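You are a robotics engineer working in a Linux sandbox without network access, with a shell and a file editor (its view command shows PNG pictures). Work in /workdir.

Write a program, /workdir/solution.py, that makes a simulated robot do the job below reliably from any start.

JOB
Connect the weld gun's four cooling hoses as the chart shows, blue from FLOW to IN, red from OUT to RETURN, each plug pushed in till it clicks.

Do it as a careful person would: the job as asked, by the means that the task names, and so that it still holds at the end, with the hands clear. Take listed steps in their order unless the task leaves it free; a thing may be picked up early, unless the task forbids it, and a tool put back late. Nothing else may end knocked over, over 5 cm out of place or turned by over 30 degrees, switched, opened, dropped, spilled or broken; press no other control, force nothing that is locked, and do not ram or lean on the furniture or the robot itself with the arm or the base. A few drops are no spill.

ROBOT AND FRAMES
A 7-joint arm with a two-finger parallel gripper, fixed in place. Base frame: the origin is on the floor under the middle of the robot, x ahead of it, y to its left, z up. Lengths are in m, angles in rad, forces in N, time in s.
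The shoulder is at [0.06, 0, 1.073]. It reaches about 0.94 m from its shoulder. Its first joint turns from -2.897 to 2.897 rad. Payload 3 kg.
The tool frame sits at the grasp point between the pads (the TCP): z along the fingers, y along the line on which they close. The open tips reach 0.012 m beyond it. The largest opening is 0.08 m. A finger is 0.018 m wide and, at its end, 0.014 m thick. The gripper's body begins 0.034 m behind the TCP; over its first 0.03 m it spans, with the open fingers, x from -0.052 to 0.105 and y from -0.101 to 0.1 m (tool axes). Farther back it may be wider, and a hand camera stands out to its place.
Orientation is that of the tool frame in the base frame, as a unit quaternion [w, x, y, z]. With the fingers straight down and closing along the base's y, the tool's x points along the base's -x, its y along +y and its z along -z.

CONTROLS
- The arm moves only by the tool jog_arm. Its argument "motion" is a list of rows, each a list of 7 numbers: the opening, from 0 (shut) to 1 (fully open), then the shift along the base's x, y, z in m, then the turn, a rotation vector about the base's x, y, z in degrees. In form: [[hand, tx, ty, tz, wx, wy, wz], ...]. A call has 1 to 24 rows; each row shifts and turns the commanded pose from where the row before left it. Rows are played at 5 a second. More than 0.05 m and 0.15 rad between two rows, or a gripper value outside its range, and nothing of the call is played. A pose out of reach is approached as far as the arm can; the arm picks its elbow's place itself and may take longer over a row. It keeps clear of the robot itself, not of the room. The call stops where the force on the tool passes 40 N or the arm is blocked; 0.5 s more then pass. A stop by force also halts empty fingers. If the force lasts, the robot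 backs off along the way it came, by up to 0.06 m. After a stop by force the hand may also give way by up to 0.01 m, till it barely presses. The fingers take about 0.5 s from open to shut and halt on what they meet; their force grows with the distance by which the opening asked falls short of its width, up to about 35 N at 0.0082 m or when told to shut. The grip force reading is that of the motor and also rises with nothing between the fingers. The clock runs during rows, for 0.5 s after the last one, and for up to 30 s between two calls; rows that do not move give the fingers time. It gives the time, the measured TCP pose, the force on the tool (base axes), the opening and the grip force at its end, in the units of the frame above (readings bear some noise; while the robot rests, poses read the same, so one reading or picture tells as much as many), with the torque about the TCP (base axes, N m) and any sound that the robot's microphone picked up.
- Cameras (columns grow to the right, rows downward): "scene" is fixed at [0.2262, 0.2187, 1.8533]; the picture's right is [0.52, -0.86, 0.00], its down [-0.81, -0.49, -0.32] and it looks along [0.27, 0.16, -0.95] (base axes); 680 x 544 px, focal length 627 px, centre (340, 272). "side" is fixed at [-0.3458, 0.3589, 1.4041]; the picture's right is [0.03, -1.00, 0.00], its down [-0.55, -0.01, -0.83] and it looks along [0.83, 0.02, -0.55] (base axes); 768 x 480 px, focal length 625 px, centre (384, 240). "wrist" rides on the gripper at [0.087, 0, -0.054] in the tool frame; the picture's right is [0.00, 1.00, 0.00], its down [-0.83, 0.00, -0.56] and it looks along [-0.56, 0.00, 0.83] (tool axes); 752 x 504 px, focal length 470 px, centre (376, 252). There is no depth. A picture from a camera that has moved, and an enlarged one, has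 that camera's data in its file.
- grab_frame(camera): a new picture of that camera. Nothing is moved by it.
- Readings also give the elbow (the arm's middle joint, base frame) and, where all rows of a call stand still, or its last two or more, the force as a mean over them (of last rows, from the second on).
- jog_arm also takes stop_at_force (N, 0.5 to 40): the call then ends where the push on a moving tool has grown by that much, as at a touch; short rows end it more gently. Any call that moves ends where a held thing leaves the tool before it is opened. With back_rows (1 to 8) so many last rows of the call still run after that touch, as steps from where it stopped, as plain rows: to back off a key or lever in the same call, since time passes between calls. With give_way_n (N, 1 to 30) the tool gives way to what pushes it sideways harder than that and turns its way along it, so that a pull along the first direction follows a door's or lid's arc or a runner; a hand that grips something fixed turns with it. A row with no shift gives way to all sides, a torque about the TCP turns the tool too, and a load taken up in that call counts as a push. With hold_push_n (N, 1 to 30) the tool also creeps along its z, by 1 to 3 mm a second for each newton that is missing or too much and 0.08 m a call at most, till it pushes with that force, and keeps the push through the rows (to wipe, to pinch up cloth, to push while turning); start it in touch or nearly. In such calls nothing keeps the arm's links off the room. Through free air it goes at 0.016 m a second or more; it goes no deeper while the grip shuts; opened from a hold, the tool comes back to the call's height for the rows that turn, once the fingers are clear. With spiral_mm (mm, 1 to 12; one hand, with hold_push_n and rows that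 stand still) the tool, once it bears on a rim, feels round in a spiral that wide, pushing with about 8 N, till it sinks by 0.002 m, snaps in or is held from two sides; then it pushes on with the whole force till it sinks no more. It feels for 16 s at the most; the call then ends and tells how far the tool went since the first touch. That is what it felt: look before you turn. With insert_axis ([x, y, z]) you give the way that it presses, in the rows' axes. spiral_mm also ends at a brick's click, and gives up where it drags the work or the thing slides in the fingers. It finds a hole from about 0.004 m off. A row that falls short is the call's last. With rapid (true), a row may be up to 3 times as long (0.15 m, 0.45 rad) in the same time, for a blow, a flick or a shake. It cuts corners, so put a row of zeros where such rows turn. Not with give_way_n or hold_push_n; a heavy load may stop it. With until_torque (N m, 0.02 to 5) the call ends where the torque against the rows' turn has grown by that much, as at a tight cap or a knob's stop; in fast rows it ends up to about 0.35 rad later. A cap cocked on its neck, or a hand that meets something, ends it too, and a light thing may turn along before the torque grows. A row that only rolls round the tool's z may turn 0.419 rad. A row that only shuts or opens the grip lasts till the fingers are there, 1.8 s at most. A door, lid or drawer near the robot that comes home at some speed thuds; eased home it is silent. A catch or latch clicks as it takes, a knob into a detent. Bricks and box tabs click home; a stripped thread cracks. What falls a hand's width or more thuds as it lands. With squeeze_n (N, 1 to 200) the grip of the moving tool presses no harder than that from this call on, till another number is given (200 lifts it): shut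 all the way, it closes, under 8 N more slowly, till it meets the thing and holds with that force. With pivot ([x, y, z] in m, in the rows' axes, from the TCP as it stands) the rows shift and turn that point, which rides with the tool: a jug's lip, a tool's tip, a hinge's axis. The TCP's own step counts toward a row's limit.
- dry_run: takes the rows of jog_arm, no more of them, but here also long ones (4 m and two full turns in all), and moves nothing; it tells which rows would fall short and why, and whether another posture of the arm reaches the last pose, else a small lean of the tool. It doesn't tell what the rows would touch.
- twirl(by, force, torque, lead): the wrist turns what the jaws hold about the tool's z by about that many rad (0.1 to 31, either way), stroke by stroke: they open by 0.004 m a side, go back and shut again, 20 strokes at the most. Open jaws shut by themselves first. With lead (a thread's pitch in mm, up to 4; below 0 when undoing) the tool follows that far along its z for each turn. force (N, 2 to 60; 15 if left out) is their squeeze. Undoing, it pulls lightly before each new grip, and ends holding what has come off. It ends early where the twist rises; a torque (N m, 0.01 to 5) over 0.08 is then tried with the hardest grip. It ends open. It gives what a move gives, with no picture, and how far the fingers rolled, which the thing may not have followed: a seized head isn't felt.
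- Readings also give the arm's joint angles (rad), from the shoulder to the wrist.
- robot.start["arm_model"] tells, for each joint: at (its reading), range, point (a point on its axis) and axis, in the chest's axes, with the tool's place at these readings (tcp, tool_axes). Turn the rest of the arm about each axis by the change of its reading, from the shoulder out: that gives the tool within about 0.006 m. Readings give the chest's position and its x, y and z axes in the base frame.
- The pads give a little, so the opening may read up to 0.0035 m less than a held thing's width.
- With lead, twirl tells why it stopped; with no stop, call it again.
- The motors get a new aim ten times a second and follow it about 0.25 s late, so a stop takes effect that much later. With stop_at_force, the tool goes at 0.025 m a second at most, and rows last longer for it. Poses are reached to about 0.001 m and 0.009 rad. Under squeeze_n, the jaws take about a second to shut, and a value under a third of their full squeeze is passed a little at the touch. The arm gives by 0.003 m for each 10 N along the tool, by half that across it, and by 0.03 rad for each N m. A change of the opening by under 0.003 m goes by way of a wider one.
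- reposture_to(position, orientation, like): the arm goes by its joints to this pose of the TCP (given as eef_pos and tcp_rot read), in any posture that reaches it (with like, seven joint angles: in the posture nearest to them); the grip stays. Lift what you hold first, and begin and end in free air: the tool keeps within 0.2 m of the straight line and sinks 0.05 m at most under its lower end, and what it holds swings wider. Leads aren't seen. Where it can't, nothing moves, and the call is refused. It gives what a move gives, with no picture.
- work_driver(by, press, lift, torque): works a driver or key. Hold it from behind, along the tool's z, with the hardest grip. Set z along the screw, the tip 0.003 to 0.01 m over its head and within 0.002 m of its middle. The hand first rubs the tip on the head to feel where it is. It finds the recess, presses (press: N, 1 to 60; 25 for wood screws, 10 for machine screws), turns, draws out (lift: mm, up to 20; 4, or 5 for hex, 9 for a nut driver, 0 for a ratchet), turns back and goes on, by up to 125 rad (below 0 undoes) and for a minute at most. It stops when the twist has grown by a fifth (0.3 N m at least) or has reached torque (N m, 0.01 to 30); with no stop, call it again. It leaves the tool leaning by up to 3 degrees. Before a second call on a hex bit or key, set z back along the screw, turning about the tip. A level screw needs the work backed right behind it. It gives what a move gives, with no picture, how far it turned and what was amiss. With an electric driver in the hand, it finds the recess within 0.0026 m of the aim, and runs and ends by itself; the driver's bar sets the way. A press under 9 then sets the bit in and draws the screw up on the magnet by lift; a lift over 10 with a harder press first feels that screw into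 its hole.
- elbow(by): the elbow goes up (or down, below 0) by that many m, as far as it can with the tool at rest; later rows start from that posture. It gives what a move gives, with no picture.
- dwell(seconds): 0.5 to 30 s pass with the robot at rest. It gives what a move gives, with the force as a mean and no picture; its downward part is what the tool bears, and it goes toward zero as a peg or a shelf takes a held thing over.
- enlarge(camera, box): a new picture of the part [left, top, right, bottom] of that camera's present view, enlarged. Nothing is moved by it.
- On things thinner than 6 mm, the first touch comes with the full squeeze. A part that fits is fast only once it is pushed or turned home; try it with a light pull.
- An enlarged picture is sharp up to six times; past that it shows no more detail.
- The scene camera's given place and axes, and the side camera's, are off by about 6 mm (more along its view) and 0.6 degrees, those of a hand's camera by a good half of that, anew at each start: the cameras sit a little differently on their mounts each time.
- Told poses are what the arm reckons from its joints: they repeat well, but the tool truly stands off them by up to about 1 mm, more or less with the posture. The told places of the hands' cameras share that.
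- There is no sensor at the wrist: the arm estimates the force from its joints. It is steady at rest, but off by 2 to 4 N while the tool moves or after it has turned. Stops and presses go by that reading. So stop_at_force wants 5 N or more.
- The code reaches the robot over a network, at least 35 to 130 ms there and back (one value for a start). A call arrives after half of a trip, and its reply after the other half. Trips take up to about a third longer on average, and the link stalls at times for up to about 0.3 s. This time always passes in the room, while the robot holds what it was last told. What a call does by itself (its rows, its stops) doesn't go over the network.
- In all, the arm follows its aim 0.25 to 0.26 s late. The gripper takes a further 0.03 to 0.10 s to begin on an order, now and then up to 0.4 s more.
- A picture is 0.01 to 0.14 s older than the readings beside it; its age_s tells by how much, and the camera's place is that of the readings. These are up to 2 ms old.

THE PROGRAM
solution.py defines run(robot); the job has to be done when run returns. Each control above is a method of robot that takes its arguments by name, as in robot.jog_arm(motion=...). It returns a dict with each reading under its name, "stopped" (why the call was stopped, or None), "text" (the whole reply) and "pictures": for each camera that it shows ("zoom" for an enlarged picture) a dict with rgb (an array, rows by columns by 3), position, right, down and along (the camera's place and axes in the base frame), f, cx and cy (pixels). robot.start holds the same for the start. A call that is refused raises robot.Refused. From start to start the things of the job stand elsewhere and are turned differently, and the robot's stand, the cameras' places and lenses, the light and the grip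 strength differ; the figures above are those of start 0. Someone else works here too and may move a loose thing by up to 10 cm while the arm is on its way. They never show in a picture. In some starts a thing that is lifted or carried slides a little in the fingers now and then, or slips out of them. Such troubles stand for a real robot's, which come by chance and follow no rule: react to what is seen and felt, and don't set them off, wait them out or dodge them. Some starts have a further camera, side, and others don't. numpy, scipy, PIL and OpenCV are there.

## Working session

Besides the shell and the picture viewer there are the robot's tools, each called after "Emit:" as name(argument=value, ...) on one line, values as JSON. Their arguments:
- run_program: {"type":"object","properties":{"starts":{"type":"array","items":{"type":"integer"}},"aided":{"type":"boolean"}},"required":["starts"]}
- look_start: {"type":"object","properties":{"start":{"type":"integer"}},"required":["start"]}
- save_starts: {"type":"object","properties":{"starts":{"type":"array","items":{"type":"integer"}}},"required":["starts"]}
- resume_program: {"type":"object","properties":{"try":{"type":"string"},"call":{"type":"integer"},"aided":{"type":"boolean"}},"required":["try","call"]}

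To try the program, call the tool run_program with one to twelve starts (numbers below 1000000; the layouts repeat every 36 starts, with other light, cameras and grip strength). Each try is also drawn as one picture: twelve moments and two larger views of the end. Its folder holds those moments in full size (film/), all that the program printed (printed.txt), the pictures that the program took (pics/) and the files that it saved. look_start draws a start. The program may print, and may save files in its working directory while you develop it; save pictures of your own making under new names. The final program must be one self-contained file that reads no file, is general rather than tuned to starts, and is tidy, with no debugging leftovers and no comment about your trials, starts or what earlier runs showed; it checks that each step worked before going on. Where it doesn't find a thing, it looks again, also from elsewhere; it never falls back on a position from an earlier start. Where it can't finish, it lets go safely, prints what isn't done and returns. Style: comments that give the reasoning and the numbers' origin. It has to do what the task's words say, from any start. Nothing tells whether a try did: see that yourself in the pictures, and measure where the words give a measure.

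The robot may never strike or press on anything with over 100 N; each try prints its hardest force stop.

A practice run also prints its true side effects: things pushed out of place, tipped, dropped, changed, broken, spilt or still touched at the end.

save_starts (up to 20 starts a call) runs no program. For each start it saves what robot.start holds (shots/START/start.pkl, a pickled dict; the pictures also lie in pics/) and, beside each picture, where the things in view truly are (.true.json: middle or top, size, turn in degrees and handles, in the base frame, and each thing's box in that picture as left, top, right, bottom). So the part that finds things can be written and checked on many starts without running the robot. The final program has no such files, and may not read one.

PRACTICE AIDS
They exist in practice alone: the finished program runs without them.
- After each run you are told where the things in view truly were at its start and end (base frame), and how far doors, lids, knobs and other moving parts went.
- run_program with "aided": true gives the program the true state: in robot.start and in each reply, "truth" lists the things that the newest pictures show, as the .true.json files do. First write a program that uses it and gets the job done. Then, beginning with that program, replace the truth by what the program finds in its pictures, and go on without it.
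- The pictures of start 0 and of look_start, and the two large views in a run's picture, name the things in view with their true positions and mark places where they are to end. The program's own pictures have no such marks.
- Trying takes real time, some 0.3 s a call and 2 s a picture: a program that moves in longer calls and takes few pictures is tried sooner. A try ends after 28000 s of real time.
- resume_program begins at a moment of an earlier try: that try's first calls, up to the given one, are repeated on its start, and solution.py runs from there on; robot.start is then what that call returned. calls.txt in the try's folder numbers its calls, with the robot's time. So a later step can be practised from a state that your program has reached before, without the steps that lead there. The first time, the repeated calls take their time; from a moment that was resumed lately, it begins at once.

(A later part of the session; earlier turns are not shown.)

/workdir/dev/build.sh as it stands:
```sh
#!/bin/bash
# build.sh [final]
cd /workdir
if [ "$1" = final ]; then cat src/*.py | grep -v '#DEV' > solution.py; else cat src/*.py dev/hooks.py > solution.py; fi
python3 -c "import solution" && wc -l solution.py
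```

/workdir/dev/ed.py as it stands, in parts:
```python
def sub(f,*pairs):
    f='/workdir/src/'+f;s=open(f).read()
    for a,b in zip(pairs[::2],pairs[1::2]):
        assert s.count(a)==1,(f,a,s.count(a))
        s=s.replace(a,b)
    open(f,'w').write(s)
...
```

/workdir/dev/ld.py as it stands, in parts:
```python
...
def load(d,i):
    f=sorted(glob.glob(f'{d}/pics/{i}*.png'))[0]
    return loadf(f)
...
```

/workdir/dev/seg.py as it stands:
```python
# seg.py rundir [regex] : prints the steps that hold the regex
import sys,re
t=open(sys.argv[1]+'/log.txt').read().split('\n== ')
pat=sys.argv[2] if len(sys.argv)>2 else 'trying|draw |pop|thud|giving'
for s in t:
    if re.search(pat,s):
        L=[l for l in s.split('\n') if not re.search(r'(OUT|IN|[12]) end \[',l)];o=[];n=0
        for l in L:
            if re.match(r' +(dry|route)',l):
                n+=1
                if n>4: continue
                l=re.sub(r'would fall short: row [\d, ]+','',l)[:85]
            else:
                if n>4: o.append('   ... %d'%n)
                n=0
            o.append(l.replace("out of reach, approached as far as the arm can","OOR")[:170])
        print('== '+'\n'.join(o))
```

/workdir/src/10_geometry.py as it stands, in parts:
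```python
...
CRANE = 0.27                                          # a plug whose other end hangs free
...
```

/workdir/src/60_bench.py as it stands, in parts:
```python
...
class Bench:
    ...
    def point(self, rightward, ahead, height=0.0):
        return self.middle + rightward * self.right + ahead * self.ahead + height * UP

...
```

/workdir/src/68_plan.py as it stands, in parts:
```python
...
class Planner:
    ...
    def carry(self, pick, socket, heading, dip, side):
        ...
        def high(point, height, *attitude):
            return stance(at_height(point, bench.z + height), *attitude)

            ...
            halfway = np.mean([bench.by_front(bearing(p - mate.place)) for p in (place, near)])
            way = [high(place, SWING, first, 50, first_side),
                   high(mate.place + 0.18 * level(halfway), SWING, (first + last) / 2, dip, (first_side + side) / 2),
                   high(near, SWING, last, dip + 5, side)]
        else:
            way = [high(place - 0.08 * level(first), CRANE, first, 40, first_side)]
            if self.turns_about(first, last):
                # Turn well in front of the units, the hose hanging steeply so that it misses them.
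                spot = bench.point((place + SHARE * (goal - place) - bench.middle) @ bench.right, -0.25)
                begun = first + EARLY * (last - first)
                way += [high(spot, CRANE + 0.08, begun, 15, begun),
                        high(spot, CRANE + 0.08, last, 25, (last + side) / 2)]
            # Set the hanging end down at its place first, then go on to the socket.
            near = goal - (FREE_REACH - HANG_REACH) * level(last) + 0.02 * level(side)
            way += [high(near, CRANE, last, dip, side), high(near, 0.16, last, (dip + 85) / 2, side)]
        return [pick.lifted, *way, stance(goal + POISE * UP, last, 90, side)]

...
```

View /workdir/start0/pics/000_scene.png

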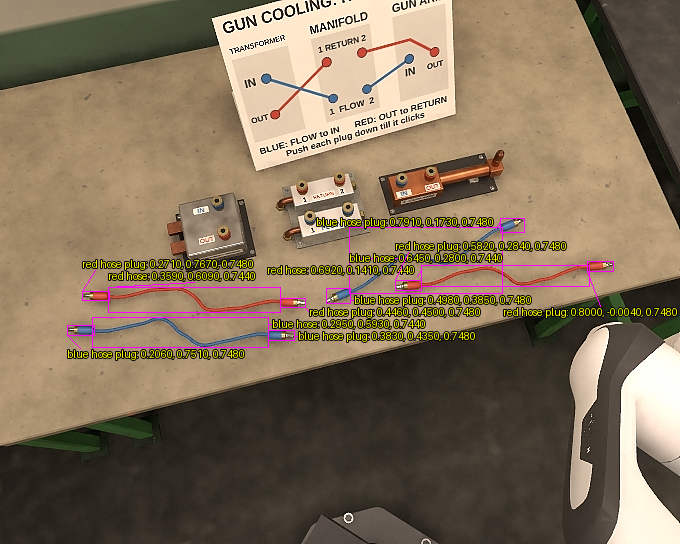

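```bash
cd /workdir && python3 - <<'E'
exec(open('/workdir/dev/ed.py').read())
sub('src/68_plan.py','''                spot = bench.point((place + SHARE * (goal - place) - bench.middle) @ bench.right, -0.25)
                begun = first + EARLY * (last - first)
                way += [high(spot, CRANE + 0.08, begun, 15, begun),''','''                spot = bench.point(((place + goal) / 2 - bench.middle) @ bench.right, -0.25)
                way += [high(spot, CRANE + 0.08, first, 15, first),''')
E
cat dev/ed.py; grep -n "spot" src/68_plan.py | head; dev/build.sh; mkdir -p dev/bak && cp -r src dev/bak/src_024
```

```text
def sub(f,*pairs):
    f='/workdir/src/'+f;s=open(f).read()
    for a,b in zip(pairs[::2],pairs[1::2]):
        assert s.count(a)==1,(f,a,s.count(a))
        s=s.replace(a,b)
    open(f,'w').write(s)
def span(f,a,b,new):
    f='/workdir/src/'+f;s=open(f).read()
    assert s.count(a)==1,(f,a,s.count(a))
    i=s.index(a);j=s.index(b,i+1) if b else len(s)
    open(f,'w').write(s[:i]+new+s[j:])
117:                spot = bench.point((place + SHARE * (goal - place) - bench.middle) @ bench.right, -0.25)
119:                way += [high(spot, CRANE + 0.08, begun, 15, begun),
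120:                        high(spot, CRANE + 0.08, last, 25, (last + side) / 2)]
167:    def open_spot(self, plug, others):
174:            spot = Plug(plug.colour, bench.point(rightward, ahead, PLUG_RADIUS), outward * bench.right)
175:            place, axes = Pick(bench, spot, SLANTS[0], 0).pose()
177:            distance = norm(spot.place - plug.place)
178:            found.append((min(room, 6) + 3 * distance + 2 * (distance < 0.025), spot))
185:        one doesn't. A loose plug goes to an open spot, a half-seated hose round its socket.
191:            extra, spot = self.open_spot(plug, others)
1411 solution.pyTraceback (most recent call last):
  File "<stdin>", line 2, in <module>
  File "<string>", line 2, in sub
FileNotFoundError: [Errno 2] No such file or directory: '/workdir/src/src/68_plan.py'
```

```bash
cd /workdir && python3 - <<'E'
exec(open('/workdir/dev/ed.py').read())
sub('68_plan.py','''                spot = bench.point((place + SHARE * (goal - place) - bench.middle) @ bench.right, -0.25)
                begun = first + EARLY * (last - first)
                way += [high(spot, CRANE + 0.08, begun, 15, begun),''','''                spot = bench.point(((place + goal) / 2 - bench.middle) @ bench.right, -0.25)
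                way += [high(spot, CRANE + 0.08, first, 15, first),''')
E
grep -n "SHARE\|EARLY" src/*.py; dev/build.sh; rm -rf dev/bak/src_024; cp -r src dev/bak/src_024
```

```text
1410 solution.py
```

Emit:
run_program(starts=[9,12,13,15,17,18,19,20])

```text
start 9: the program ran to its end; ended at 449 s after 292 calls; force stops 0; side effects: none; picture: runs/024_start9/film.png
truly, at the start (base frame, m): blue hose middle [0.207, 0.543, 0.744]; blue hose plug middle [0.07, 0.661, 0.748], turned -130.0 degrees; blue hose plug middle [0.342, 0.422, 0.748], turned -130.0 degrees; red hose middle [0.298, 0.633, 0.744]; red hose plug middle [0.196, 0.782, 0.748], turned -145.0 degrees; red hose plug middle [0.399, 0.483, 0.748], turned -145.0 degrees; blue hose middle [0.626, 0.232, 0.744]; blue hose plug middle [0.507, 0.368, 0.748], turned -138.0 degrees; blue hose plug middle [0.744, 0.095, 0.748], turned -138.0 degrees; red hose middle [0.504, 0.205, 0.744]; red hose plug middle [0.373, 0.329, 0.748], turned -133.0 degrees; red hose plug middle [0.634, 0.078, 0.748], turned -133.0 degrees
truly, at the end (base frame, m): blue hose middle [0.45, 0.621, 0.912]; blue hose plug middle [0.415, 0.688, 0.831], turned -167.0 degrees; blue hose plug middle [0.484, 0.534, 0.809], turned 73.0 degrees; red hose middle [0.619, 0.471, 0.901]; red hose plug middle [0.58, 0.529, 0.809], turned -154.0 degrees; red hose plug middle [0.674, 0.387, 0.815], turned 106.0 degrees; blue hose middle [0.575, 0.473, 0.907]; blue hose plug middle [0.534, 0.484, 0.81], turned -146.0 degrees; blue hose plug middle [0.634, 0.426, 0.815], turned 38.0 degrees; red hose middle [0.449, 0.623, 0.909]; red hose plug middle [0.373, 0.646, 0.831], turned 150.0 degrees; red hose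 plug middle [0.529, 0.58, 0.809], turned 64.0 degrees
draw [-363  -70    4] [-52.   0. -52.] [-358 -163   12] [-39.   0. -39.] 0.0 0.39054674119820915
all four hoses are connected

start 12: the program ran to its end; ended at 494 s after 280 calls; force stops 0; side effects: none; picture: runs/024_start12/film.png
truly, at the start (base frame, m): blue hose middle [0.223, 0.368, 0.744]; blue hose plug middle [0.094, 0.495, 0.748], turned -134.0 degrees; blue hose plug middle [0.351, 0.24, 0.748], turned -134.0 degrees; red hose middle [0.392, 0.374, 0.744]; red hose plug middle [0.27, 0.508, 0.748], turned -135.0 degrees; red hose plug middle [0.502, 0.228, 0.748], turned -146.0 degrees; blue hose middle [0.577, 0.184, 0.744]; blue hose plug middle [0.472, 0.332, 0.748], turned -147.0 degrees; blue hose plug middle [0.69, 0.042, 0.748], turned -140.0 degrees; red hose middle [0.681, 0.035, 0.744]; red hose plug middle [0.526, 0.13, 0.748], turned -119.0 degrees; red hose plug middle [0.839, -0.051, 0.748], turned -119.0 degrees
truly, at the end (base frame, m): blue hose middle [0.482, 0.435, 0.911]; blue hose plug middle [0.45, 0.511, 0.831], turned 122.0 degrees; blue hose plug middle [0.519, 0.358, 0.809], turned 94.0 degrees; red hose middle [0.657, 0.295, 0.901]; red hose plug middle [0.615, 0.352, 0.809], turned -153.0 degrees; red hose plug middle [0.709, 0.21, 0.815], turned 118.0 degrees; blue hose middle [0.612, 0.294, 0.907]; blue hose plug middle [0.67, 0.249, 0.815], turned -176.0 degrees; blue hose plug middle [0.57, 0.307, 0.809], turned 40.0 degrees; red hose middle [0.49, 0.423, 0.909]; red hose plug middle [0.408, 0.469, 0.831], turned 123.0 degrees; red hose plug middle [0.564, 0.403, 0.809], turned 139.0 degrees
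draw [  27 -145    4] [-97.   0. -97.] [  32 -196   12] [-62.   0. -62.] 0.0 1.3085070194955966
all four hoses are connected

start 13: the program ran to its end; ended at 626 s after 367 calls; force stops 0; side effects: none; picture: runs/024_start13/film.png
truly, at the start (base frame, m): blue hose middle [0.231, 0.459, 0.744]; blue hose plug middle [0.09, 0.573, 0.748], turned -128.0 degrees; blue hose plug middle [0.37, 0.344, 0.748], turned -128.0 degrees; red hose middle [0.358, 0.467, 0.744]; red hose plug middle [0.222, 0.587, 0.748], turned -131.0 degrees; red hose plug middle [0.493, 0.346, 0.748], turned -131.0 degrees; blue hose middle [0.566, 0.261, 0.744]; blue hose plug middle [0.428, 0.377, 0.748], turned -129.0 degrees; blue hose plug middle [0.703, 0.142, 0.748], turned -130.0 degrees; red hose middle [0.518, 0.159, 0.744]; red hose plug middle [0.366, 0.258, 0.748], turned -123.0 degrees; red hose plug middle [0.669, 0.058, 0.748], turned -123.0 degrees
truly, at the end (base frame, m): blue hose middle [0.446, 0.548, 0.91]; blue hose plug middle [0.415, 0.618, 0.831], turned 172.0 degrees; blue hose plug middle [0.484, 0.464, 0.809], turned 100.0 degrees; red hose middle [0.617, 0.402, 0.9]; red hose plug middle [0.58, 0.458, 0.809], turned -118.0 degrees; red hose plug middle [0.674, 0.316, 0.815], turned 117.0 degrees; blue hose middle [0.573, 0.399, 0.907]; blue hose plug middle [0.634, 0.355, 0.815], turned -149.0 degrees; blue hose plug middle [0.534, 0.413, 0.809], turned 39.0 degrees; red hose middle [0.456, 0.543, 0.91]; red hose plug middle [0.373, 0.575, 0.831], turned 146.0 degrees; red hose plug middle [0.529, 0.509, 0.809], turned 118.0 degrees
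trying again: the plug sits in the hand so that it can't be seated
trying again: the plug sits in the hand so that it can't be seated
draw [-296 -138    4] [-200.    0. -200.] [-401 -170   12] [-212.    0. -212.] 0.0 1.0920356101429467
draw [ 278 -113    4] [-212.    0. -212.] [ 277 -168   12] [-217.    0. -217.] 0.0 0.9765395382889702
all four hoses are connected

start 15: the program ran to its end; ended at 465 s after 298 calls; force stops 0; side effects: none; picture: runs/024_start15/film.png
truly, at the start (base frame, m): blue hose middle [0.192, 0.534, 0.744]; blue hose plug middle [0.097, 0.688, 0.748], turned -148.0 degrees; blue hose plug middle [0.286, 0.379, 0.748], turned -148.0 degrees; red hose middle [0.24, 0.559, 0.744]; red hose plug middle [0.137, 0.708, 0.748], turned -145.0 degrees; red hose plug middle [0.341, 0.409, 0.748], turned -145.0 degrees; blue hose middle [0.48, 0.191, 0.744]; blue hose plug middle [0.374, 0.337, 0.748], turned -143.0 degrees; blue hose plug middle [0.586, 0.044, 0.748], turned -143.0 degrees; red hose middle [0.576, 0.159, 0.744]; red hose plug middle [0.456, 0.294, 0.748], turned -138.0 degrees; red hose plug middle [0.695, 0.022, 0.748], turned -138.0 degrees
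truly, at the end (base frame, m): blue hose middle [0.576, 0.401, 0.907]; blue hose plug middle [0.634, 0.355, 0.816], turned -160.0 degrees; blue hose plug middle [0.534, 0.413, 0.809], turned 38.0 degrees; red hose middle [0.618, 0.396, 0.901]; red hose plug middle [0.58, 0.458, 0.809], turned -173.0 degrees; red hose plug middle [0.674, 0.316, 0.815], turned 113.0 degrees; blue hose middle [0.447, 0.54, 0.912]; blue hose plug middle [0.415, 0.617, 0.831], turned 132.0 degrees; blue hose plug middle [0.484, 0.464, 0.809], turned 91.0 degrees; red hose middle [0.45, 0.542, 0.911]; red hose plug middle [0.529, 0.509, 0.809], turned -78.0 degrees; red hose plug middle [0.373, 0.575, 0.831], turned -29.0 degrees
all four hoses are connected

start 17: the program ran to its end; ended at 706 s after 384 calls; force stops 1, the hardest at 46 N; side effects: none; picture: runs/024_start17/film.png
truly, at the start (base frame, m): blue hose middle [0.335, 0.364, 0.744]; blue hose plug middle [0.211, 0.495, 0.748], turned -136.0 degrees; blue hose plug middle [0.459, 0.231, 0.748], turned -136.0 degrees; red hose middle [0.439, 0.426, 0.744]; red hose plug middle [0.289, 0.527, 0.748], turned -123.0 degrees; red hose plug middle [0.588, 0.323, 0.748], turned -123.0 degrees; blue hose middle [0.617, 0.195, 0.744]; blue hose plug middle [0.483, 0.316, 0.748], turned -131.0 degrees; blue hose plug middle [0.751, 0.072, 0.748], turned -131.0 degrees; red hose middle [0.542, 0.186, 0.744]; red hose plug middle [0.42, 0.319, 0.748], turned -137.0 degrees; red hose plug middle [0.663, 0.051, 0.748], turned -137.0 degrees
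truly, at the end (base frame, m): blue hose middle [0.661, 0.407, 0.904]; blue hose plug middle [0.605, 0.413, 0.809], turned -151.0 degrees; blue hose plug middle [0.705, 0.356, 0.815], turned -23.0 degrees; red hose middle [0.665, 0.362, 0.874]; red hose plug middle [0.745, 0.316, 0.815], turned -65.0 degrees; red hose plug middle [0.651, 0.458, 0.81], turned 53.0 degrees; blue hose middle [0.516, 0.546, 0.91]; blue hose plug middle [0.486, 0.618, 0.831], turned 146.0 degrees; blue hose plug middle [0.554, 0.464, 0.809], turned 92.0 degrees; red hose middle [0.526, 0.541, 0.91]; red hose plug middle [0.443, 0.575, 0.831], turned 152.0 degrees; red hose plug middle [0.6, 0.509, 0.809], turned 133.0 degrees
trying again: the plug didn't click into FLOW 2
trying again: the arm fell short of its pose
draw [187 -15  81] [-56. -13. -56.] [ 164 -162   17] [-37. -13. -37.] -12.993559637758537 3.7990360863051578
trying again: a move was cut short: stopped in row 10: the force on the tool passed its limit at 46 N (the rea
press gun OUT -35
all four hoses are connected

start 18: the program ran to its end; ended at 439 s after 274 calls; force stops 0; side effects: none; picture: runs/024_start18/film.png
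truly, at the start (base frame, m): blue hose middle [0.498, 0.503, 0.744]; blue hose plug middle [0.368, 0.628, 0.748], turned -133.0 degrees; blue hose plug middle [0.627, 0.375, 0.748], turned -133.0 degrees; red hose middle [0.404, 0.474, 0.744]; red hose plug middle [0.277, 0.603, 0.748], turned -135.0 degrees; red hose plug middle [0.53, 0.344, 0.748], turned -135.0 degrees; blue hose middle [0.754, 0.168, 0.744]; blue hose plug middle [0.64, 0.308, 0.748], turned -140.0 degrees; blue hose plug middle [0.866, 0.026, 0.748], turned -140.0 degrees; red hose middle [0.638, 0.254, 0.744]; red hose plug middle [0.546, 0.41, 0.748], turned -149.0 degrees; red hose plug middle [0.728, 0.097, 0.748], turned -149.0 degrees
truly, at the end (base frame, m): blue hose middle [0.717, 0.404, 0.906]; blue hose plug middle [0.676, 0.413, 0.809], turned -145.0 degrees; blue hose plug middle [0.776, 0.355, 0.815], turned 69.0 degrees; red hose middle [0.595, 0.548, 0.91]; red hose plug middle [0.514, 0.575, 0.831], turned 153.0 degrees; red hose plug middle [0.67, 0.509, 0.809], turned 105.0 degrees; blue hose middle [0.586, 0.55, 0.91]; blue hose plug middle [0.556, 0.617, 0.831], turned 175.0 degrees; blue hose plug middle [0.625, 0.464, 0.809], turned 89.0 degrees; red hose middle [0.759, 0.401, 0.9]; red hose plug middle [0.721, 0.458, 0.809], turned -149.0 degrees; red hose plug middle [0.815, 0.316, 0.815], turned 91.0 degrees
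draw [-323  -99    4] [-224.    0. -224.] [-382 -165   12] [-225.    0. -225.] 0.0 0.7215366074607712
all four hoses are connected

start 19: the program ran to its end; ended at 507 s after 308 calls; force stops 0; side effects: none; picture: runs/024_start19/film.png
truly, at the start (base frame, m): blue hose middle [0.219, 0.51, 0.744]; blue hose plug middle [0.105, 0.65, 0.748], turned -140.0 degrees; blue hose plug middle [0.332, 0.369, 0.748], turned -140.0 degrees; red hose middle [0.31, 0.556, 0.744]; red hose plug middle [0.164, 0.662, 0.748], turned -125.0 degrees; red hose plug middle [0.456, 0.448, 0.748], turned -125.0 degrees; blue hose middle [0.687, 0.263, 0.744]; blue hose plug middle [0.537, 0.363, 0.748], turned -123.0 degrees; blue hose plug middle [0.837, 0.161, 0.748], turned -123.0 degrees; red hose middle [0.589, 0.21, 0.744]; red hose plug middle [0.457, 0.333, 0.748], turned -132.0 degrees; red hose plug middle [0.72, 0.084, 0.748], turned -132.0 degrees
truly, at the end (base frame, m): blue hose middle [0.447, 0.622, 0.911]; blue hose plug middle [0.415, 0.688, 0.831], turned 161.0 degrees; blue hose plug middle [0.484, 0.535, 0.809], turned 80.0 degrees; red hose middle [0.617, 0.467, 0.901]; red hose plug middle [0.674, 0.387, 0.815], turned -63.0 degrees; red hose plug middle [0.58, 0.529, 0.809], turned 24.0 degrees; blue hose middle [0.581, 0.476, 0.906]; blue hose plug middle [0.634, 0.426, 0.815], turned -178.0 degrees; blue hose plug middle [0.535, 0.484, 0.809], turned 47.0 degrees; red hose middle [0.454, 0.62, 0.91]; red hose plug middle [0.373, 0.646, 0.831], turned 156.0 degrees; red hose plug middle [0.529, 0.58, 0.809], turned 89.0 degrees
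draw [424 -54   4] [-217.    0. -217.] [ 355 -164   12] [-227.    0. -227.] 0.0 0.4859961652816215
press RETURN 1 -90
all four hoses are connected

start 20: the program ran to its end; ended at 582 s after 333 calls; force stops 0; side effects: none; picture: runs/024_start20/film.png
truly, at the start (base frame, m): blue hose middle [0.21, 0.502, 0.744]; blue hose plug middle [0.087, 0.635, 0.748], turned -136.0 degrees; blue hose plug middle [0.332, 0.368, 0.748], turned -136.0 degrees; red hose middle [0.311, 0.571, 0.747]; red hose plug middle [0.23, 0.734, 0.748], turned -151.0 degrees; red hose plug middle [0.405, 0.417, 0.748], turned 29.0 degrees; blue hose middle [0.612, 0.237, 0.744]; blue hose plug middle [0.468, 0.347, 0.748], turned -127.0 degrees; blue hose plug middle [0.754, 0.126, 0.748], turned -127.0 degrees; red hose middle [0.599, 0.13, 0.744]; red hose plug middle [0.444, 0.224, 0.748], turned -121.0 degrees; red hose plug middle [0.753, 0.035, 0.748], turned -120.0 degrees
truly, at the end (base frame, m): blue hose middle [0.448, 0.544, 0.91]; blue hose plug middle [0.415, 0.617, 0.831], turned 128.0 degrees; blue hose plug middle [0.484, 0.464, 0.809], turned 94.0 degrees; red hose middle [0.612, 0.389, 0.901]; red hose plug middle [0.58, 0.458, 0.809], turned -163.0 degrees; red hose plug middle [0.674, 0.316, 0.815], turned 127.0 degrees; blue hose middle [0.578, 0.401, 0.907]; blue hose plug middle [0.634, 0.356, 0.815], turned -178.0 degrees; blue hose plug middle [0.534, 0.413, 0.809], turned 37.0 degrees; red hose middle [0.457, 0.535, 0.91]; red hose plug middle [0.372, 0.575, 0.831], turned 143.0 degrees; red hose plug middle [0.529, 0.509, 0.809], turned 155.0 degrees
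draw [-397  -23    4] [115.   0. 115.] [-396 -139   12] [134.   0. 134.] 0.0 1.0187089640602478
draw [342 -71   4] [-257.    0. -257.] [ 340 -159   12] [-240.    0. -240.] 0.0 1.3283450100775007
all four hoses are connected
```

```bash
cd /workdir && ls runs/024_start17 runs/024_start17/film | head -60; python3 dev/seg.py runs/024_start17; grep -h PROUD runs/024_*/log.txt | cut -c1-400
```

```text
runs/024_start17:
calls.txt
film
film.png
log.txt
look01.pkl
look02.pkl
look03.pkl
look04.pkl
look05.pkl
look06.pkl
look07.pkl
look08.pkl
look09.pkl
look10.pkl
look11.pkl
look12.pkl
look13.pkl
look14.pkl
look15.pkl
look16.pkl
pics
printed.txt
solution.py
survey.pkl

runs/024_start17/film:
00_0s.png
01_30s.png
02_56s.png
03_88s.png
04_115s.png
05_166s.png
06_212s.png
07_297s.png
08_372s.png
09_518s.png
10_614s.png
11_706s.png
== ('blue', 'FLOW 2', 'gun IN') 301.3
  look 8 call 193
     6 blue [-310 -252    8] head 176 dip 0 sc 0.91 mate 7
     7 blue [  70 -266    7] head -3 dip 1 sc 0.88 mate 6
   picks [(6, 42.0, 0, 0.0), (6, 35.0, 0, 0.7), (7, 42.0, 0, 2.0), (7, 35.0, 0, 2.7)]
   route side -95 heading 150 dip 55 cost 2.73 stretch 0.499 of 144
   refit [-0.6 -0.3 -0.4] 1.5 1.0
   hold 202 slant 40.4 back 21.2 shallow 7.4 y -1.2 res 0.59 0.015 [1.  0.4 0.2 2.3 1.5 0.6 0.6]
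   route side -95 heading 150 dip 55 cost 2.66 stretch 0.498 of 122
      call 205 335.9 jog_arm  {'OOR': 'row 11 (row 11: joint 6 at its end (1 is at the shoulder); short by 0.022 m and 0.052 rad)'} [-0.2, 3.2, -3.4] [0.607, 0.336, 0.899
      call 206 337.2 jog_arm  {'OOR': 'row 4 (row 4: joint 6 at its end (1 is at the shoulder); short by 0.007 m and 0.017 rad)'} [-0.9, 1.9, -4.4] [0.606, 0.3482, 0.8946
   hold 208 slant 41.4 back 20.2 shallow 8.0 y -0.7 res 0.36 0.015 [ 0.4  0.7  0.3  2.1  0.2 -0.6 -0.4]
      call 210 352.5 jog_arm  {'OOR': 'row 4 (row 4: joint 6 at its end (1 is at the shoulder); short by 0.0 m and 0.0 rad)'} [-1.6, 0.6, 5.6] [0.5994, 0.4079, 0.8254]
   SEAT FLOW 2 [-0.3  0.5  3.7] [-0.0001, 0.0, -0.0012] [-1.6, 0.6, 5.6]
   hold 213 slant 41.4 back 20.4 shallow 8.2 y -0.7 res 0.19 0.015 [ 0.5  0.7  0.2  2.1  0.1 -0.5 -0.2]
      call 215 370.6 jog_arm  {'OOR': 'row 4 (row 4: joint 6 at its end (1 is at the shoulder); short by 0.0 m and 0.0 rad)'} [-2.4, 1.4, 3.1] [0.5997, 0.4077, 0.8235]
   SEAT FLOW 2 [-0.1  0.3  1.6] [0.0001, 0.0001, -0.0034] [-2.4, 1.4, 3.1]
   hold 218 slant 41.0 back 20.0 shallow 7.9 y -0.3 res 0.07 0.015 [ 0.5  0.7  0.2  2.1  0.  -0.5 -0.2]
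      call 220 384.2 jog_arm  {'OOR': 'row 4 (row 4: joint 6 at its end (1 is at the shoulder); short by 0.0 m and 0.0 rad)'} [-2.4, 1.5, 3.6] [0.5996, 0.408, 0.8261]
   SEAT FLOW 2 [-0.3  0.4  4.7] [0.0, 0.0, -0.0038] [-2.4, 1.5, 3.6]
trying again: the plug didn't click into FLOW 2
      call 222 391.1 jog_arm  {'OOR': 'row 21 (row 21: joint 3 at its end (1 is at the shoulder); short by 0.012 m and 0.052 rad)'} [-0.6, 1.4, -3.7] [0.4464, 0.3606, 1.0
      call 223 394.6 jog_arm  {'OOR': 'row 3 (row 3: joint 6 at its end (1 is at the shoulder); short by 0.006 m and 0.035 rad)'} [0.9, -0.7, -3.1] [0.3876, 0.3838, 1.026
      call 227 418.8 jog_arm  {'OOR': 'row 7 (row 7: joint 5, 6 at its end (1 is at the shoulder); short by 0.011 m and 0.017 rad)'} [1.3, 0.8, 0.8] [0.2456, 0.4547, 0.89
== ('blue', 'FLOW 2', 'gun IN') 418.8
  look 9 call 235
     6 blue [-306 -254    9] head -170 dip 5 sc 0.92 mate 7
     7 blue [  73 -232    8] head 6 dip -2 sc 0.86 mate 6
   picks [(6, 42.0, 0, 1.5), (7, 42.0, 0, 2.0), (6, 35.0, 0, 2.2), (7, 35.0, 0, 2.7)]
  look 10 call 243
     6 blue [  73 -232    9] head 6 dip -4 sc 0.92 mate 7
     7 blue [-307 -255    9] head -170 dip 4 sc 0.76 mate 6
   picks [(7, 42.0, 0, 1.5), (6, 42.0, 0, 2.0), (7, 35.0, 0, 2.2), (6, 35.0, 0, 2.7)]
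   route side -95 heading 150 dip 55 cost 2.77 stretch 0.499 of 144
   refit [ 0.1 -0.7  0.5] 3.8 1.0
   hold 252 slant 41.7 back 20.9 shallow 4.2 y -0.7 res 0.08 0.015 [0.8 0.4 0.4 2.3 1.  0.5 0.8]
   route side -90 heading 150 dip 55 cost 2.83 stretch 0.501 of 144
      call 255 468.4 jog_arm  {'OOR': 'row 13 (row 13: joint 1, 6 at its end (1 is at the shoulder); short by 0.011 m and 0.035 rad)'} [-1.1, 3.8, -6.6] [0.6064, 0.3825, 
      call 256 469.3 jog_arm  {'OOR': 'row 2 (row 2: joint 1, 6 at its end (1 is at the shoulder); short by 0.007 m and 0.017 rad)'} [-1.2, 2.3, -5.8] [0.607, 0.3841, 0.8
      call 257 470.2 jog_arm  {'OOR': 'row 2 (row 2: joint 1, 6 at its end (1 is at the shoulder); short by 0.007 m and 0.017 rad)'} [-0.1, 3.4, -5.8] [0.607, 0.3864, 0.8
      call 258 471.0 jog_arm  {'OOR': 'row 1 (row 1: joint 1, 6 at its end (1 is at the shoulder); short by 0.004 m and 0.017 rad)'} [-1.3, 3.1, -5.9] [0.6071, 0.3865, 0.
trying again: the arm fell short of its pose
      call 259 471.7 jog_arm  {'OOR': 'row 1 (row 1: joint 1, 6 at its end (1 is at the shoulder); short by 0.013 m and 0.035 rad)'} [-0.6, 4.7, -5.7] [0.6072, 0.3875, 0.
      call 260 472.4 jog_arm  {'OOR': 'row 1 (row 1: joint 1, 6 at its end (1 is at the shoulder); short by 0.02 m and 0.087 rad)'} [-1.7, 4.4, -5.4] [0.6051, 0.3878, 0.8
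      call 261 473.3 jog_arm  {'OOR': 'row 1 (row 1: joint 1, 6 at its end (1 is at the shoulder); short by 0.01 m and 0.035 rad)'} [2.2, -0.7, 0.1] [0.5972, 0.3873, 0.86
== ('blue', 'FLOW 2', 'gun IN') 488.1
  look 11 call 272
     6 blue [-38 -64  45] head -127 dip -2 sc 0.74 end [261  15  16]
   picks []
  look 12 call 280
     6 blue [-38 -63  44] head -128 dip 0 sc 0.78 mate 7
     7 blue [294 -53   9] head -27 dip 22 sc 0.75 mate 6
   picks []
draw [187 -15  81] [-56. -13. -56.] [ 164 -162   17] [-37. -13. -37.] -12.993559637758537 3.7990360863051578
      call 287 532.2 jog_arm stopped in row 10: the force on the tool passed its limit at 46 N (the readings are from a {} [10.8, 7.8, -8.6] [0.6262, 0.2724, 0.8925]
trying again: a move was cut short: stopped in row 10: the force on the tool passed its limit at 46 N (the readings are from after the stop); the commanded pose is now th
   PROUD [('transformer OUT', [-1.2, -0.5, 0.3]), ('RETURN 1', [0.3, 0.5, 0.1]), ('gun OUT', [0.8, 0.4, -0.4]), ('RETURN 2', [0.8, 0.5, 0.1]), ('FLOW 1', [-1.0, -0.8, -0.5]), ('transformer IN', [-0.8, 0.1]), ('FLOW 2', [-0.6, -0.7, -0.9]), ('gun IN', [0.1, -0.5, -1.3])]
   PROUD [('transformer OUT', [-1.2, -0.3, 0.4]), ('RETURN 1', [0.7, 0.1, 0.2]), ('gun OUT', [0.9, 0.2, -0.5]), ('RETURN 2', [0.8, 0.8, -0.8]), ('FLOW 1', [-0.9, -0.7, -0.4]), ('transformer IN', [-0.4, 0.5]), ('FLOW 2', [-0.6, -0.9, -0.9]), ('gun IN', [-0.3, -0.9, -1.8])]
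   PROUD [('transformer OUT', [-1.5, -0.9, -0.1]), ('RETURN 1', [-0.4, 0.3, 0.7]), ('gun OUT', [1.1, -0.1, -1.2]), ('RETURN 2', [0.1, -0.2, -0.9]), ('FLOW 1', [-1.3, -1.2, -0.2]), ('transformer IN', [-0.7, -0.1]), ('FLOW 2', [-0.9, -1.1, -0.9]), ('gun IN', [0.1, -0.4, -1.2])]
   PROUD [('transformer OUT', [-1.3, -0.5, 0.6]), ('RETURN 1', [0.6, 0.5, 1.2]), ('gun OUT', [2.8, 1.2]), ('RETURN 2', [0.9, 1.4, 0.1]), ('FLOW 1', [-0.7, -0.9, -0.4]), ('transformer IN', [-0.4, 0.7]), ('FLOW 2', [-0.8, -0.7, -0.6]), ('gun IN', [-0.3])]
   PROUD [('transformer OUT', [-1.0, -0.1, 0.6]), ('RETURN 1', [1.0, 0.6, 0.6]), ('gun OUT', [1.1, -0.0]), ('RETURN 2', [1.5, 1.0, 0.2]), ('FLOW 1', [-0.4, -0.7, -0.2]), ('transformer IN', [-0.5, 0.9]), ('FLOW 2', [-0.3, -0.6, -0.2]), ('gun IN', [-0.0, -0.7])]
   PROUD [('transformer OUT', [-1.1, 0.0, 0.9]), ('RETURN 1', [1.0, 1.1, 0.7]), ('gun OUT', [1.3, 0.7, -0.1]), ('RETURN 2', [0.9, -0.4, 0.2]), ('FLOW 1', [-1.1, -0.6, -0.3]), ('transformer IN', [-0.6, 0.4]), ('FLOW 2', [-0.9, -0.6, -0.9]), ('gun IN', [-0.1, -0.6, -1.1])]
   PROUD [('transformer OUT', [-1.1, 0.3, 1.4]), ('RETURN 1', [1.1, 1.5, 1.5]), ('gun OUT', [1.5, 1.2, 0.3]), ('RETURN 2', [1.4, 0.7, 0.5]), ('FLOW 1', [-1.3, -0.2, 0.6]), ('transformer IN', [-0.1, 1.0]), ('FLOW 2', [-0.3, -0.2, -0.4]), ('gun IN', [-0.5, -0.6, -1.3])]
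   PROUD [('transformer OUT', [-1.1, 0.5, 1.4]), ('RETURN 1', [1.1, -0.1, 1.3]), ('gun OUT', [1.2, 0.8, 0.4]), ('RETURN 2', [0.7, 0.6, 0.5]), ('FLOW 1', [0.2, 1.0, 1.5]), ('transformer IN', [-0.4, 0.9]), ('FLOW 2', [0.2, 0.9, 0.4]), ('gun IN', [0.2, -0.4, -1.1])]
   PROUD [('transformer OUT', [-1.3, -0.2, 0.8]), ('RETURN 1', [0.2, 0.5, 0.5]), ('gun OUT', [0.8, 1.0, -0.1]), ('RETURN 2', [-0.1, -0.1, -0.1]), ('FLOW 1', [-1.2, -0.7, -0.1]), ('transformer IN', [-1.0, 0.3]), ('FLOW 2', [-0.7, -1.0, -0.7]), ('gun IN', [-0.1, -0.6, -1.3])]
   PROUD [('transformer OUT', [-1.2, -0.4, -0.1]), ('RETURN 1', [0.9, -0.3, 0.6]), ('gun OUT', [1.2, 0.4, 0.0]), ('RETURN 2', [0.4, -0.4, -0.3]), ('FLOW 1', [-1.0, -0.6, -0.6]), ('transformer IN', [-0.3, 0.4]), ('FLOW 2', [0.4, 0.8, 0.8]), ('gun IN', [-0.1, -0.7, -1.3])]
```

View /workdir/runs/024_start17/film.png

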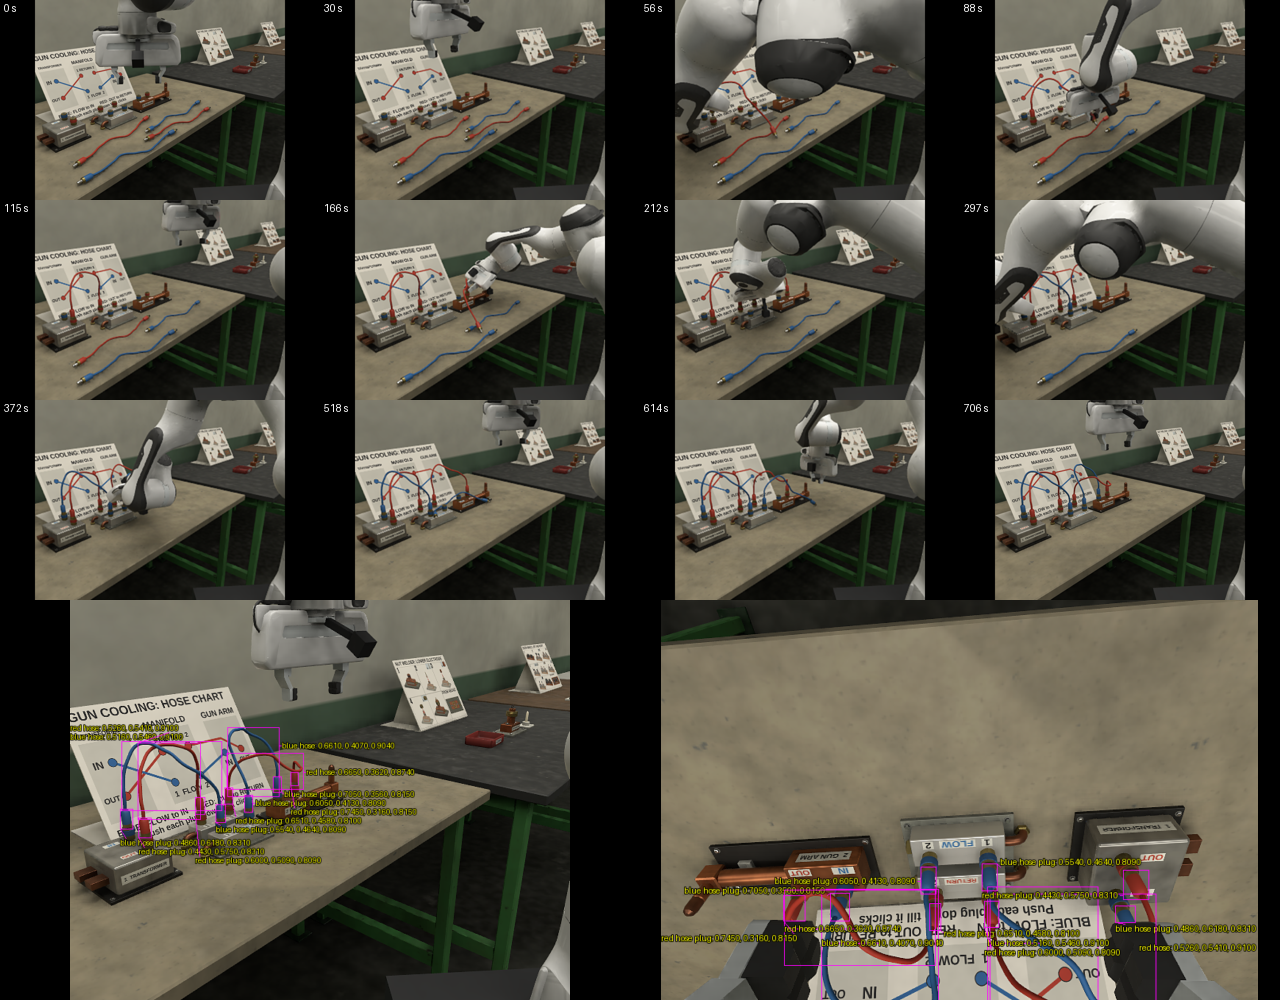

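```bash
cd /workdir && python3 - <<'E'
import pickle,pprint
m=pickle.load(open('shots/0/start.pkl','rb'))['arm_model']
pprint.pprint(m,width=200)
E
for d in runs/024_* runs/016_*; do echo $d; grep -B1 "SEAT" $d/log.txt | grep -v '^--' | grep -o '\[[- 0-9.]*\]$\|SEAT [a-zA-Z]* [A-Z12]*' | paste - - | awk '{printf "%s | ", $0} END{print ""}' | sed 's/  */ /g; s/SEAT //g; s/transformer/T/g'; done | head -30; grep -c "out of reach" runs/024_*/log.txt
```

```text
{'at': [0.00873, -0.20508, -0.13509, 2.37661, -0.03316, 0.96796, -0.10507],
 'axis': [[0.0, 0.0, 1.0], [-0.0088, 1.0, 0.0], [-0.2037, -0.0018, 0.979], [0.1232, 0.992, 0.0274], [0.8195, -0.0861, -0.5665], [0.1046, 0.9945, 0.0001], [0.0005, 0.0001, -1.0]],
 'point': [[0.06, 0.0, 0.0], [0.06, 0.0, 0.0], [-0.0044, -0.0006, 0.3094], [0.0758, -0.011, 0.326], [0.4366, -0.0517, 0.1764], [0.4366, -0.0517, 0.1764], [0.5242, -0.0609, 0.0695]],
 'range': [[-2.86234, 2.86234], [-1.72788, 1.72788], [-2.86234, 2.86234], [0.10472, 3.03687], [-2.86234, 2.86234], [-0.57596, 3.12414], [-3.64774, 2.07694]],
 'slides': [False, False, False, False, False, False, False],
 'tcp': [0.5243, -0.0608, -0.0305],
 'tool_axes': [[-1.0, -0.0002, -0.0005], [-0.0002, 1.0, 0.0001], [0.0005, 0.0001, -1.0]]}
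runs/024_start12
[-1. -1.2 2. 1.8 0.3 1.2 1.8]	T OUT | [-0.6 1.3 1.1 1.9 -2.5 0.1 1.1]	RETURN 1 | [ 0.3 0.9 -0.3 1.3 1. 1.5 -2.4]	gun OUT | [ 0.8 0.6 -0.3 1.9 2.8 0.2 -2.7]	RETURN 2 | [ 2.7 -0.8 -2.1 2.3 0.7 0.2 -2. ]	FLOW 1 | [ 1.8 0.9 -0.8 1.7 -0.3 1. 2. ]	T IN | [ 0.4 0.4 0.2 2.2 2.8 0.3 -3. ]	FLOW 2 | [-0.2 0.6 0.6 2. 1.6 0.3 -2.3]	gun IN | 
runs/024_start13
[-1. -1.2 2. 1.7 0.2 0.9 1.6]	T OUT | [-0.2 1.1 1. 1.8 -2.7 0.2 1.8]	RETURN 1 | [ 0.4 0.9 -0.2 1.4 1.1 1.4 -2.3]	gun OUT | [ 1.5 0.9 -0.8 1.7 2.9 0.1 -2.2]	RETURN 2 | [ 0.9 0.5 -0.2 2.1 1.7 0.7 -2.3]	FLOW 1 | [ 1.7 1.1 -0.7 1.2 -0.2 1.3 2. ]	T IN | [ 1.3 0.6 -0.5 2. 2.9 0.3 -2.6]	FLOW 2 | [ 1. 0.6 -0.5 2. 2. 0.7 -2.3]	gun IN | 
runs/024_start15
[-1. -1.2 2. 1.6 0.3 1.1 1.7]	T OUT | [ 0.1 1. 0.7 1.6 -2.4 -0.2 1.4]	RETURN 1 | [ 0.5 0.9 -0.4 1.4 1.2 1.5 -2.3]	gun OUT | [ 1.5 0.9 -0.8 1.7 2.8 0. -2.1]	RETURN 2 | [ 0.6 0.5 0.2 2.1 1.7 0.5 -2.4]	FLOW 1 | [ 1.7 1. -0.7 1.3 -0.2 1.3 2. ]	T IN | [-1.4 -0.9 2.2 2.1 2.6 0.4 -1.9]	FLOW 2 | [ 0.2 0.6 0.4 1.9 2.2 0.2 -2.6]	gun IN | 
runs/024_start17
[-1.1 -1.1 2.1 1.7 0.1 0.8 1.6]	T OUT | [ 0.1 1. 0.7 1.5 0.4 0.8 -1.8]	RETURN 1 | [ 2.8 -1.4 -2.1 1.2 -0.2 1.1 -1.6]	gun OUT | [ 1.2 0.9 -0.5 1.5 2.7 0. -2.2]	RETURN 2 | [ 0.2 0.7 0.5 1.9 1.1 0.5 -2.1]	FLOW 1 | [ 1.4 1.1 -0.5 1.1 -0.5 1.3 2. ]	T IN | FLOW 2	FLOW 2 | FLOW 2	[ 1. 0.6 -0.3 1.8 2.6 0.2 -2.5] | FLOW 2	[ 0.2 0.7 0.4 1.7 1.6 0.3 -2.2] | gun IN	 | 
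runs/024_start18
[ 1.8 1.2 -1. 1.5 -0. 0.8 1.6]	T OUT | [ 0.3 1.1 0.4 1.1 0.6 1. -1.8]	RETURN 1 | [ 0. 1.1 0.4 1. 0.7 0.9 -1.8]	gun OUT | [ 0.6 1. 0.3 1.3 1.2 -0.4 -1.2]	RETURN 2 | [-0. 0.9 0.8 1.8 0.8 0.2 -1.8]	FLOW 1 | [ 1.3 1.1 -0.4 1.1 -0.6 1.1 1.8]	T IN | [ 0.6 0.8 0. 1.9 -0. -0.5 -0. ]	FLOW 2 | [-0.3 1.2 0.9 1.6 0.2 0.2 -1.4]	gun IN | 
runs/024_start19
[-1.1 -1.3 2. 1.4 0.2 1.1 1.7]	T OUT | [ 0.2 1. 0.7 1.4 -2.7 -0.1 1.9]	RETURN 1 | [ 2.7 -1.4 -2. 1.4 -0.2 1. -1.6]	gun OUT | [ 1.4 1. -0.7 1.5 2.7 -0. -1.9]	RETURN 2 | [-0.2 1.3 1. 1.8 -2. 0.1 0.6]	FLOW 1 | [ 1.6 1.2 -0.6 1.1 -0.4 1.1 1.9]	T IN | [ 1.3 0.7 -0.5 1.8 2.9 0.1 -2.5]	FLOW 2 | [ 1.1 0.7 -0.5 1.8 2.1 0.6 -2.1]	gun IN | 
runs/024_start20
[-1. -1.2 2. 1.6 0.2 1.1 1.7]	T OUT | [-0.2 1.2 1.1 1.8 -0. 0.5 -1.6]	RETURN 1 | [ 0.2 0.9 0. 1.4 0.8 1.3 -2.3]	gun OUT | [ 1.6 1. -0.9 1.8 2.8 0.2 -2. ]	RETURN 2 | [ 1.7 1.1 -1. 1.8 2.6 0.3 -1.7]	RETURN 2 | [ 1.7 1.1 -1. 1.8 2.5 0.2 -1.6]	RETURN 2 | [-0.5 1.3 1.1 2.1 -1.4 0.1 -0.2]	FLOW 1 | [ 1.6 1.1 -0.6 1.2 -0.2 1.3 2. ]	T IN | [ 1.3 0.6 -0.5 2. 2.9 0.3 -2.6]	FLOW 2 | [ 1.4 0.8 -0.8 2. 2.3 0.6 -2. ]	gun IN | [ 1.4 0.8 -0.8 2. 2.3 0.6 -2. ]	gun IN | 
runs/024_start9
[-1.1 -1.3 2.1 1.4 0.2 1.1 1.7]	T OUT | [ 0.2 1. 0.6 1.8 -0.5 -0.2 -0.3]	RETURN 1 | [ 0.4 0.9 -0. 1.3 1.1 1.3 -2.2]	gun OUT | [ 1.4 1. -0.6 1.4 2.5 -0.1 -1.7]	RETURN 2 | [ 0. 1. 0.8 1.7 -2.3 -0. 1.3]	FLOW 1 | [ 1.7 1.1 -0.7 1.2 -0.4 1. 1.8]	T IN | [ 1.5 0.8 -0.6 1.8 2.8 0.1 -2.2]	FLOW 2 | [ 1.1 0.7 -0.5 1.8 2.1 0.5 -2.1]	gun IN | 
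runs/016_start14
[ 1.9 1.3 -1.2 1.7 0.3 0.9 1.5]	T OUT | [ 0.3 1. 0.3 1.3 0.7 1. -2. ]	RETURN 1 | [-0.2 1.1 0.5 1.2 0.6 0.8 -1.8]	gun OUT | [ 0.1 1. 0.7 1.8 0.5 -0.5 -1. ]	RETURN 2 | [-0.1 0.8 0.7 1.9 1.2 0.2 -2.1]	FLOW 1 | [ 1.2 0.9 -0.3 1.3 -0.7 1.1 2. ]	T IN | [ 0.6 0.7 -0.1 1.7 2.7 0.1 -2.7]	FLOW 2 | [ 0.6 0.7 0. 1.7 2.4 0. -2.4]	FLOW 2 | [-0.4 1.1 0.8 1.7 0.1 0.2 -1.2]	gun IN | [-0.4 1.1 0.9 1.7 0.1 0.2 -1.2]	gun IN | 
runs/016_start16
[-0.8 -1. 2. 2. 0. 0.8 1.7]	T OUT | [ 0.4 0.6 0.3 1.9 1.2 0.8 -2.3]	RETURN 1 | [ 2.4 -1.5 -1.8 1.7 -0.6 1.1 -1.5]	gun OUT | [ 1.8 1. -1. 2. 2.9 0.2 -1.9]	RETURN 2 | [ 1.9 1.2 -1.1 2. 2.7 0.3 -1.5]	RETURN 2 | [-0.6 1.2 1.1 2.2 -1.9 0.1 0.4]	FLOW 1 | [ 2. 1. -0.9 1.6 -0.1 1. 1.9]	T IN | [-1.2 -1.1 2. 1.9 0.2 0.9 1.8]	FLOW 2 | [ 0.4 0.5 0.1 2.1 2.2 0.4 -2.6]	gun IN | 
runs/016_start4
[ 1.8 1.3 -1. 1.2 0.1 1.1 1.7]	T OUT | [ 0. 1.4 1.1 1.3 -0.1 0.8 -1.5]	RETURN 1 | [ 0.1 1.1 0.5 1.1 0.5 1. -1.8]	gun OUT | [ 1. 1. -0. 1.3 1.5 -0.4 -1.1]	RETURN 2 | [-0.2 1.3 1.1 1.8 -1.2 0.2 -0.2]	FLOW 1 | [ 1.5 1.2 -0.7 1. -0.1 1. 1.6]	T IN | [ 1.1 0.8 -0.4 1.5 2.8 -0. -2.4]	FLOW 2 | [ 1.2 0.9 -0.7 1.6 2.1 0.4 -1.7]	gun IN | 
runs/016_start5
[-1. -1.2 2. 1.7 0.3 1.2 1.8]	T OUT | [ 1. 0.6 -0.4 1.9 1.3 1. -2.3]	RETURN 1 | [ 2.7 -1. -2.2 1.7 0.1 1. -1.9]	gun OUT | [ 1.7 0.9 -0.9 1.9 2.9 0.1 -2. ]	RETURN 2 | [ 0.1 0.5 0.7 2.2 1.9 0.3 -2.6]	FLOW 1 | [ 2. 1.1 -0.9 1.5 -0.1 1.2 1.9]	T IN | [-1.2 -0.8 2.1 2.2 2.7 0.4 -2. ]	FLOW 2 | [ 1.3 0.6 -0.8 2.1 2.1 0.6 -2.2]	gun IN | 
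runs/016_start6
[-0.9 -1.1 2. 1.8 -0. 0.7 1.7]	T OUT | [ 0.4 0.7 0.5 1.8 0.9 0.7 -2. ]	RETURN 1 | [ 0.5 0.7 -0.2 1.6 1. 1.3 -2.3]	gun OUT | [ 1.5 0.9 -0.6 1.6 2.5 -0.1 -1.8]	RETURN 2 | [ 0.2 0.6 0.7 2.1 1.5 0.3 -2.4]	FLOW 1 | [ 1.9 1.1 -0.8 1.3 -0.2 1.1 1.9]	T IN | [-1.1 -1.2 2. 2.1 2.6 0.4 -1.5]	FLOW 2 | [-0.5 1.1 1.1 2. -2.3 0.4 1.4]	gun IN | 
runs/016_start7
[ 2. 1.2 -1.1 1.5 0.1 0.9 1.7]	T OUT | [ 1.5 0.9 -0.8 1.8 2.4 0.7 -2. ]	RETURN 1 | [ 0. 1. 0.4 1.3 0.5 1.1 -2. ]	gun OUT | [ 1.1 0.9 -0.3 1.5 2.5 -0. -2.2]	RETURN 2 | [-0.2 1. 0.9 1.8 -2.3 0.1 1.3]	FLOW 1 | [ 1.6 1.1 -0.6 1.1 -0.4 1.2 1.9]	T IN | [ 1.3 0.7 -0.5 1.8 2.9 0.1 -2.4]	FLOW 2 | [-0.1 1. 0.9 1.8 1.1 -0.2 -1.9]	gun IN | 
runs/024_start12/log.txt:0
runs/024_start13/log.txt:2
runs/024_start15/log.txt:1
runs/024_start17/log.txt:16
runs/024_start18/log.txt:1
runs/024_start19/log.txt:1
runs/024_start20/log.txt:1
runs/024_start9/log.txt:1
```

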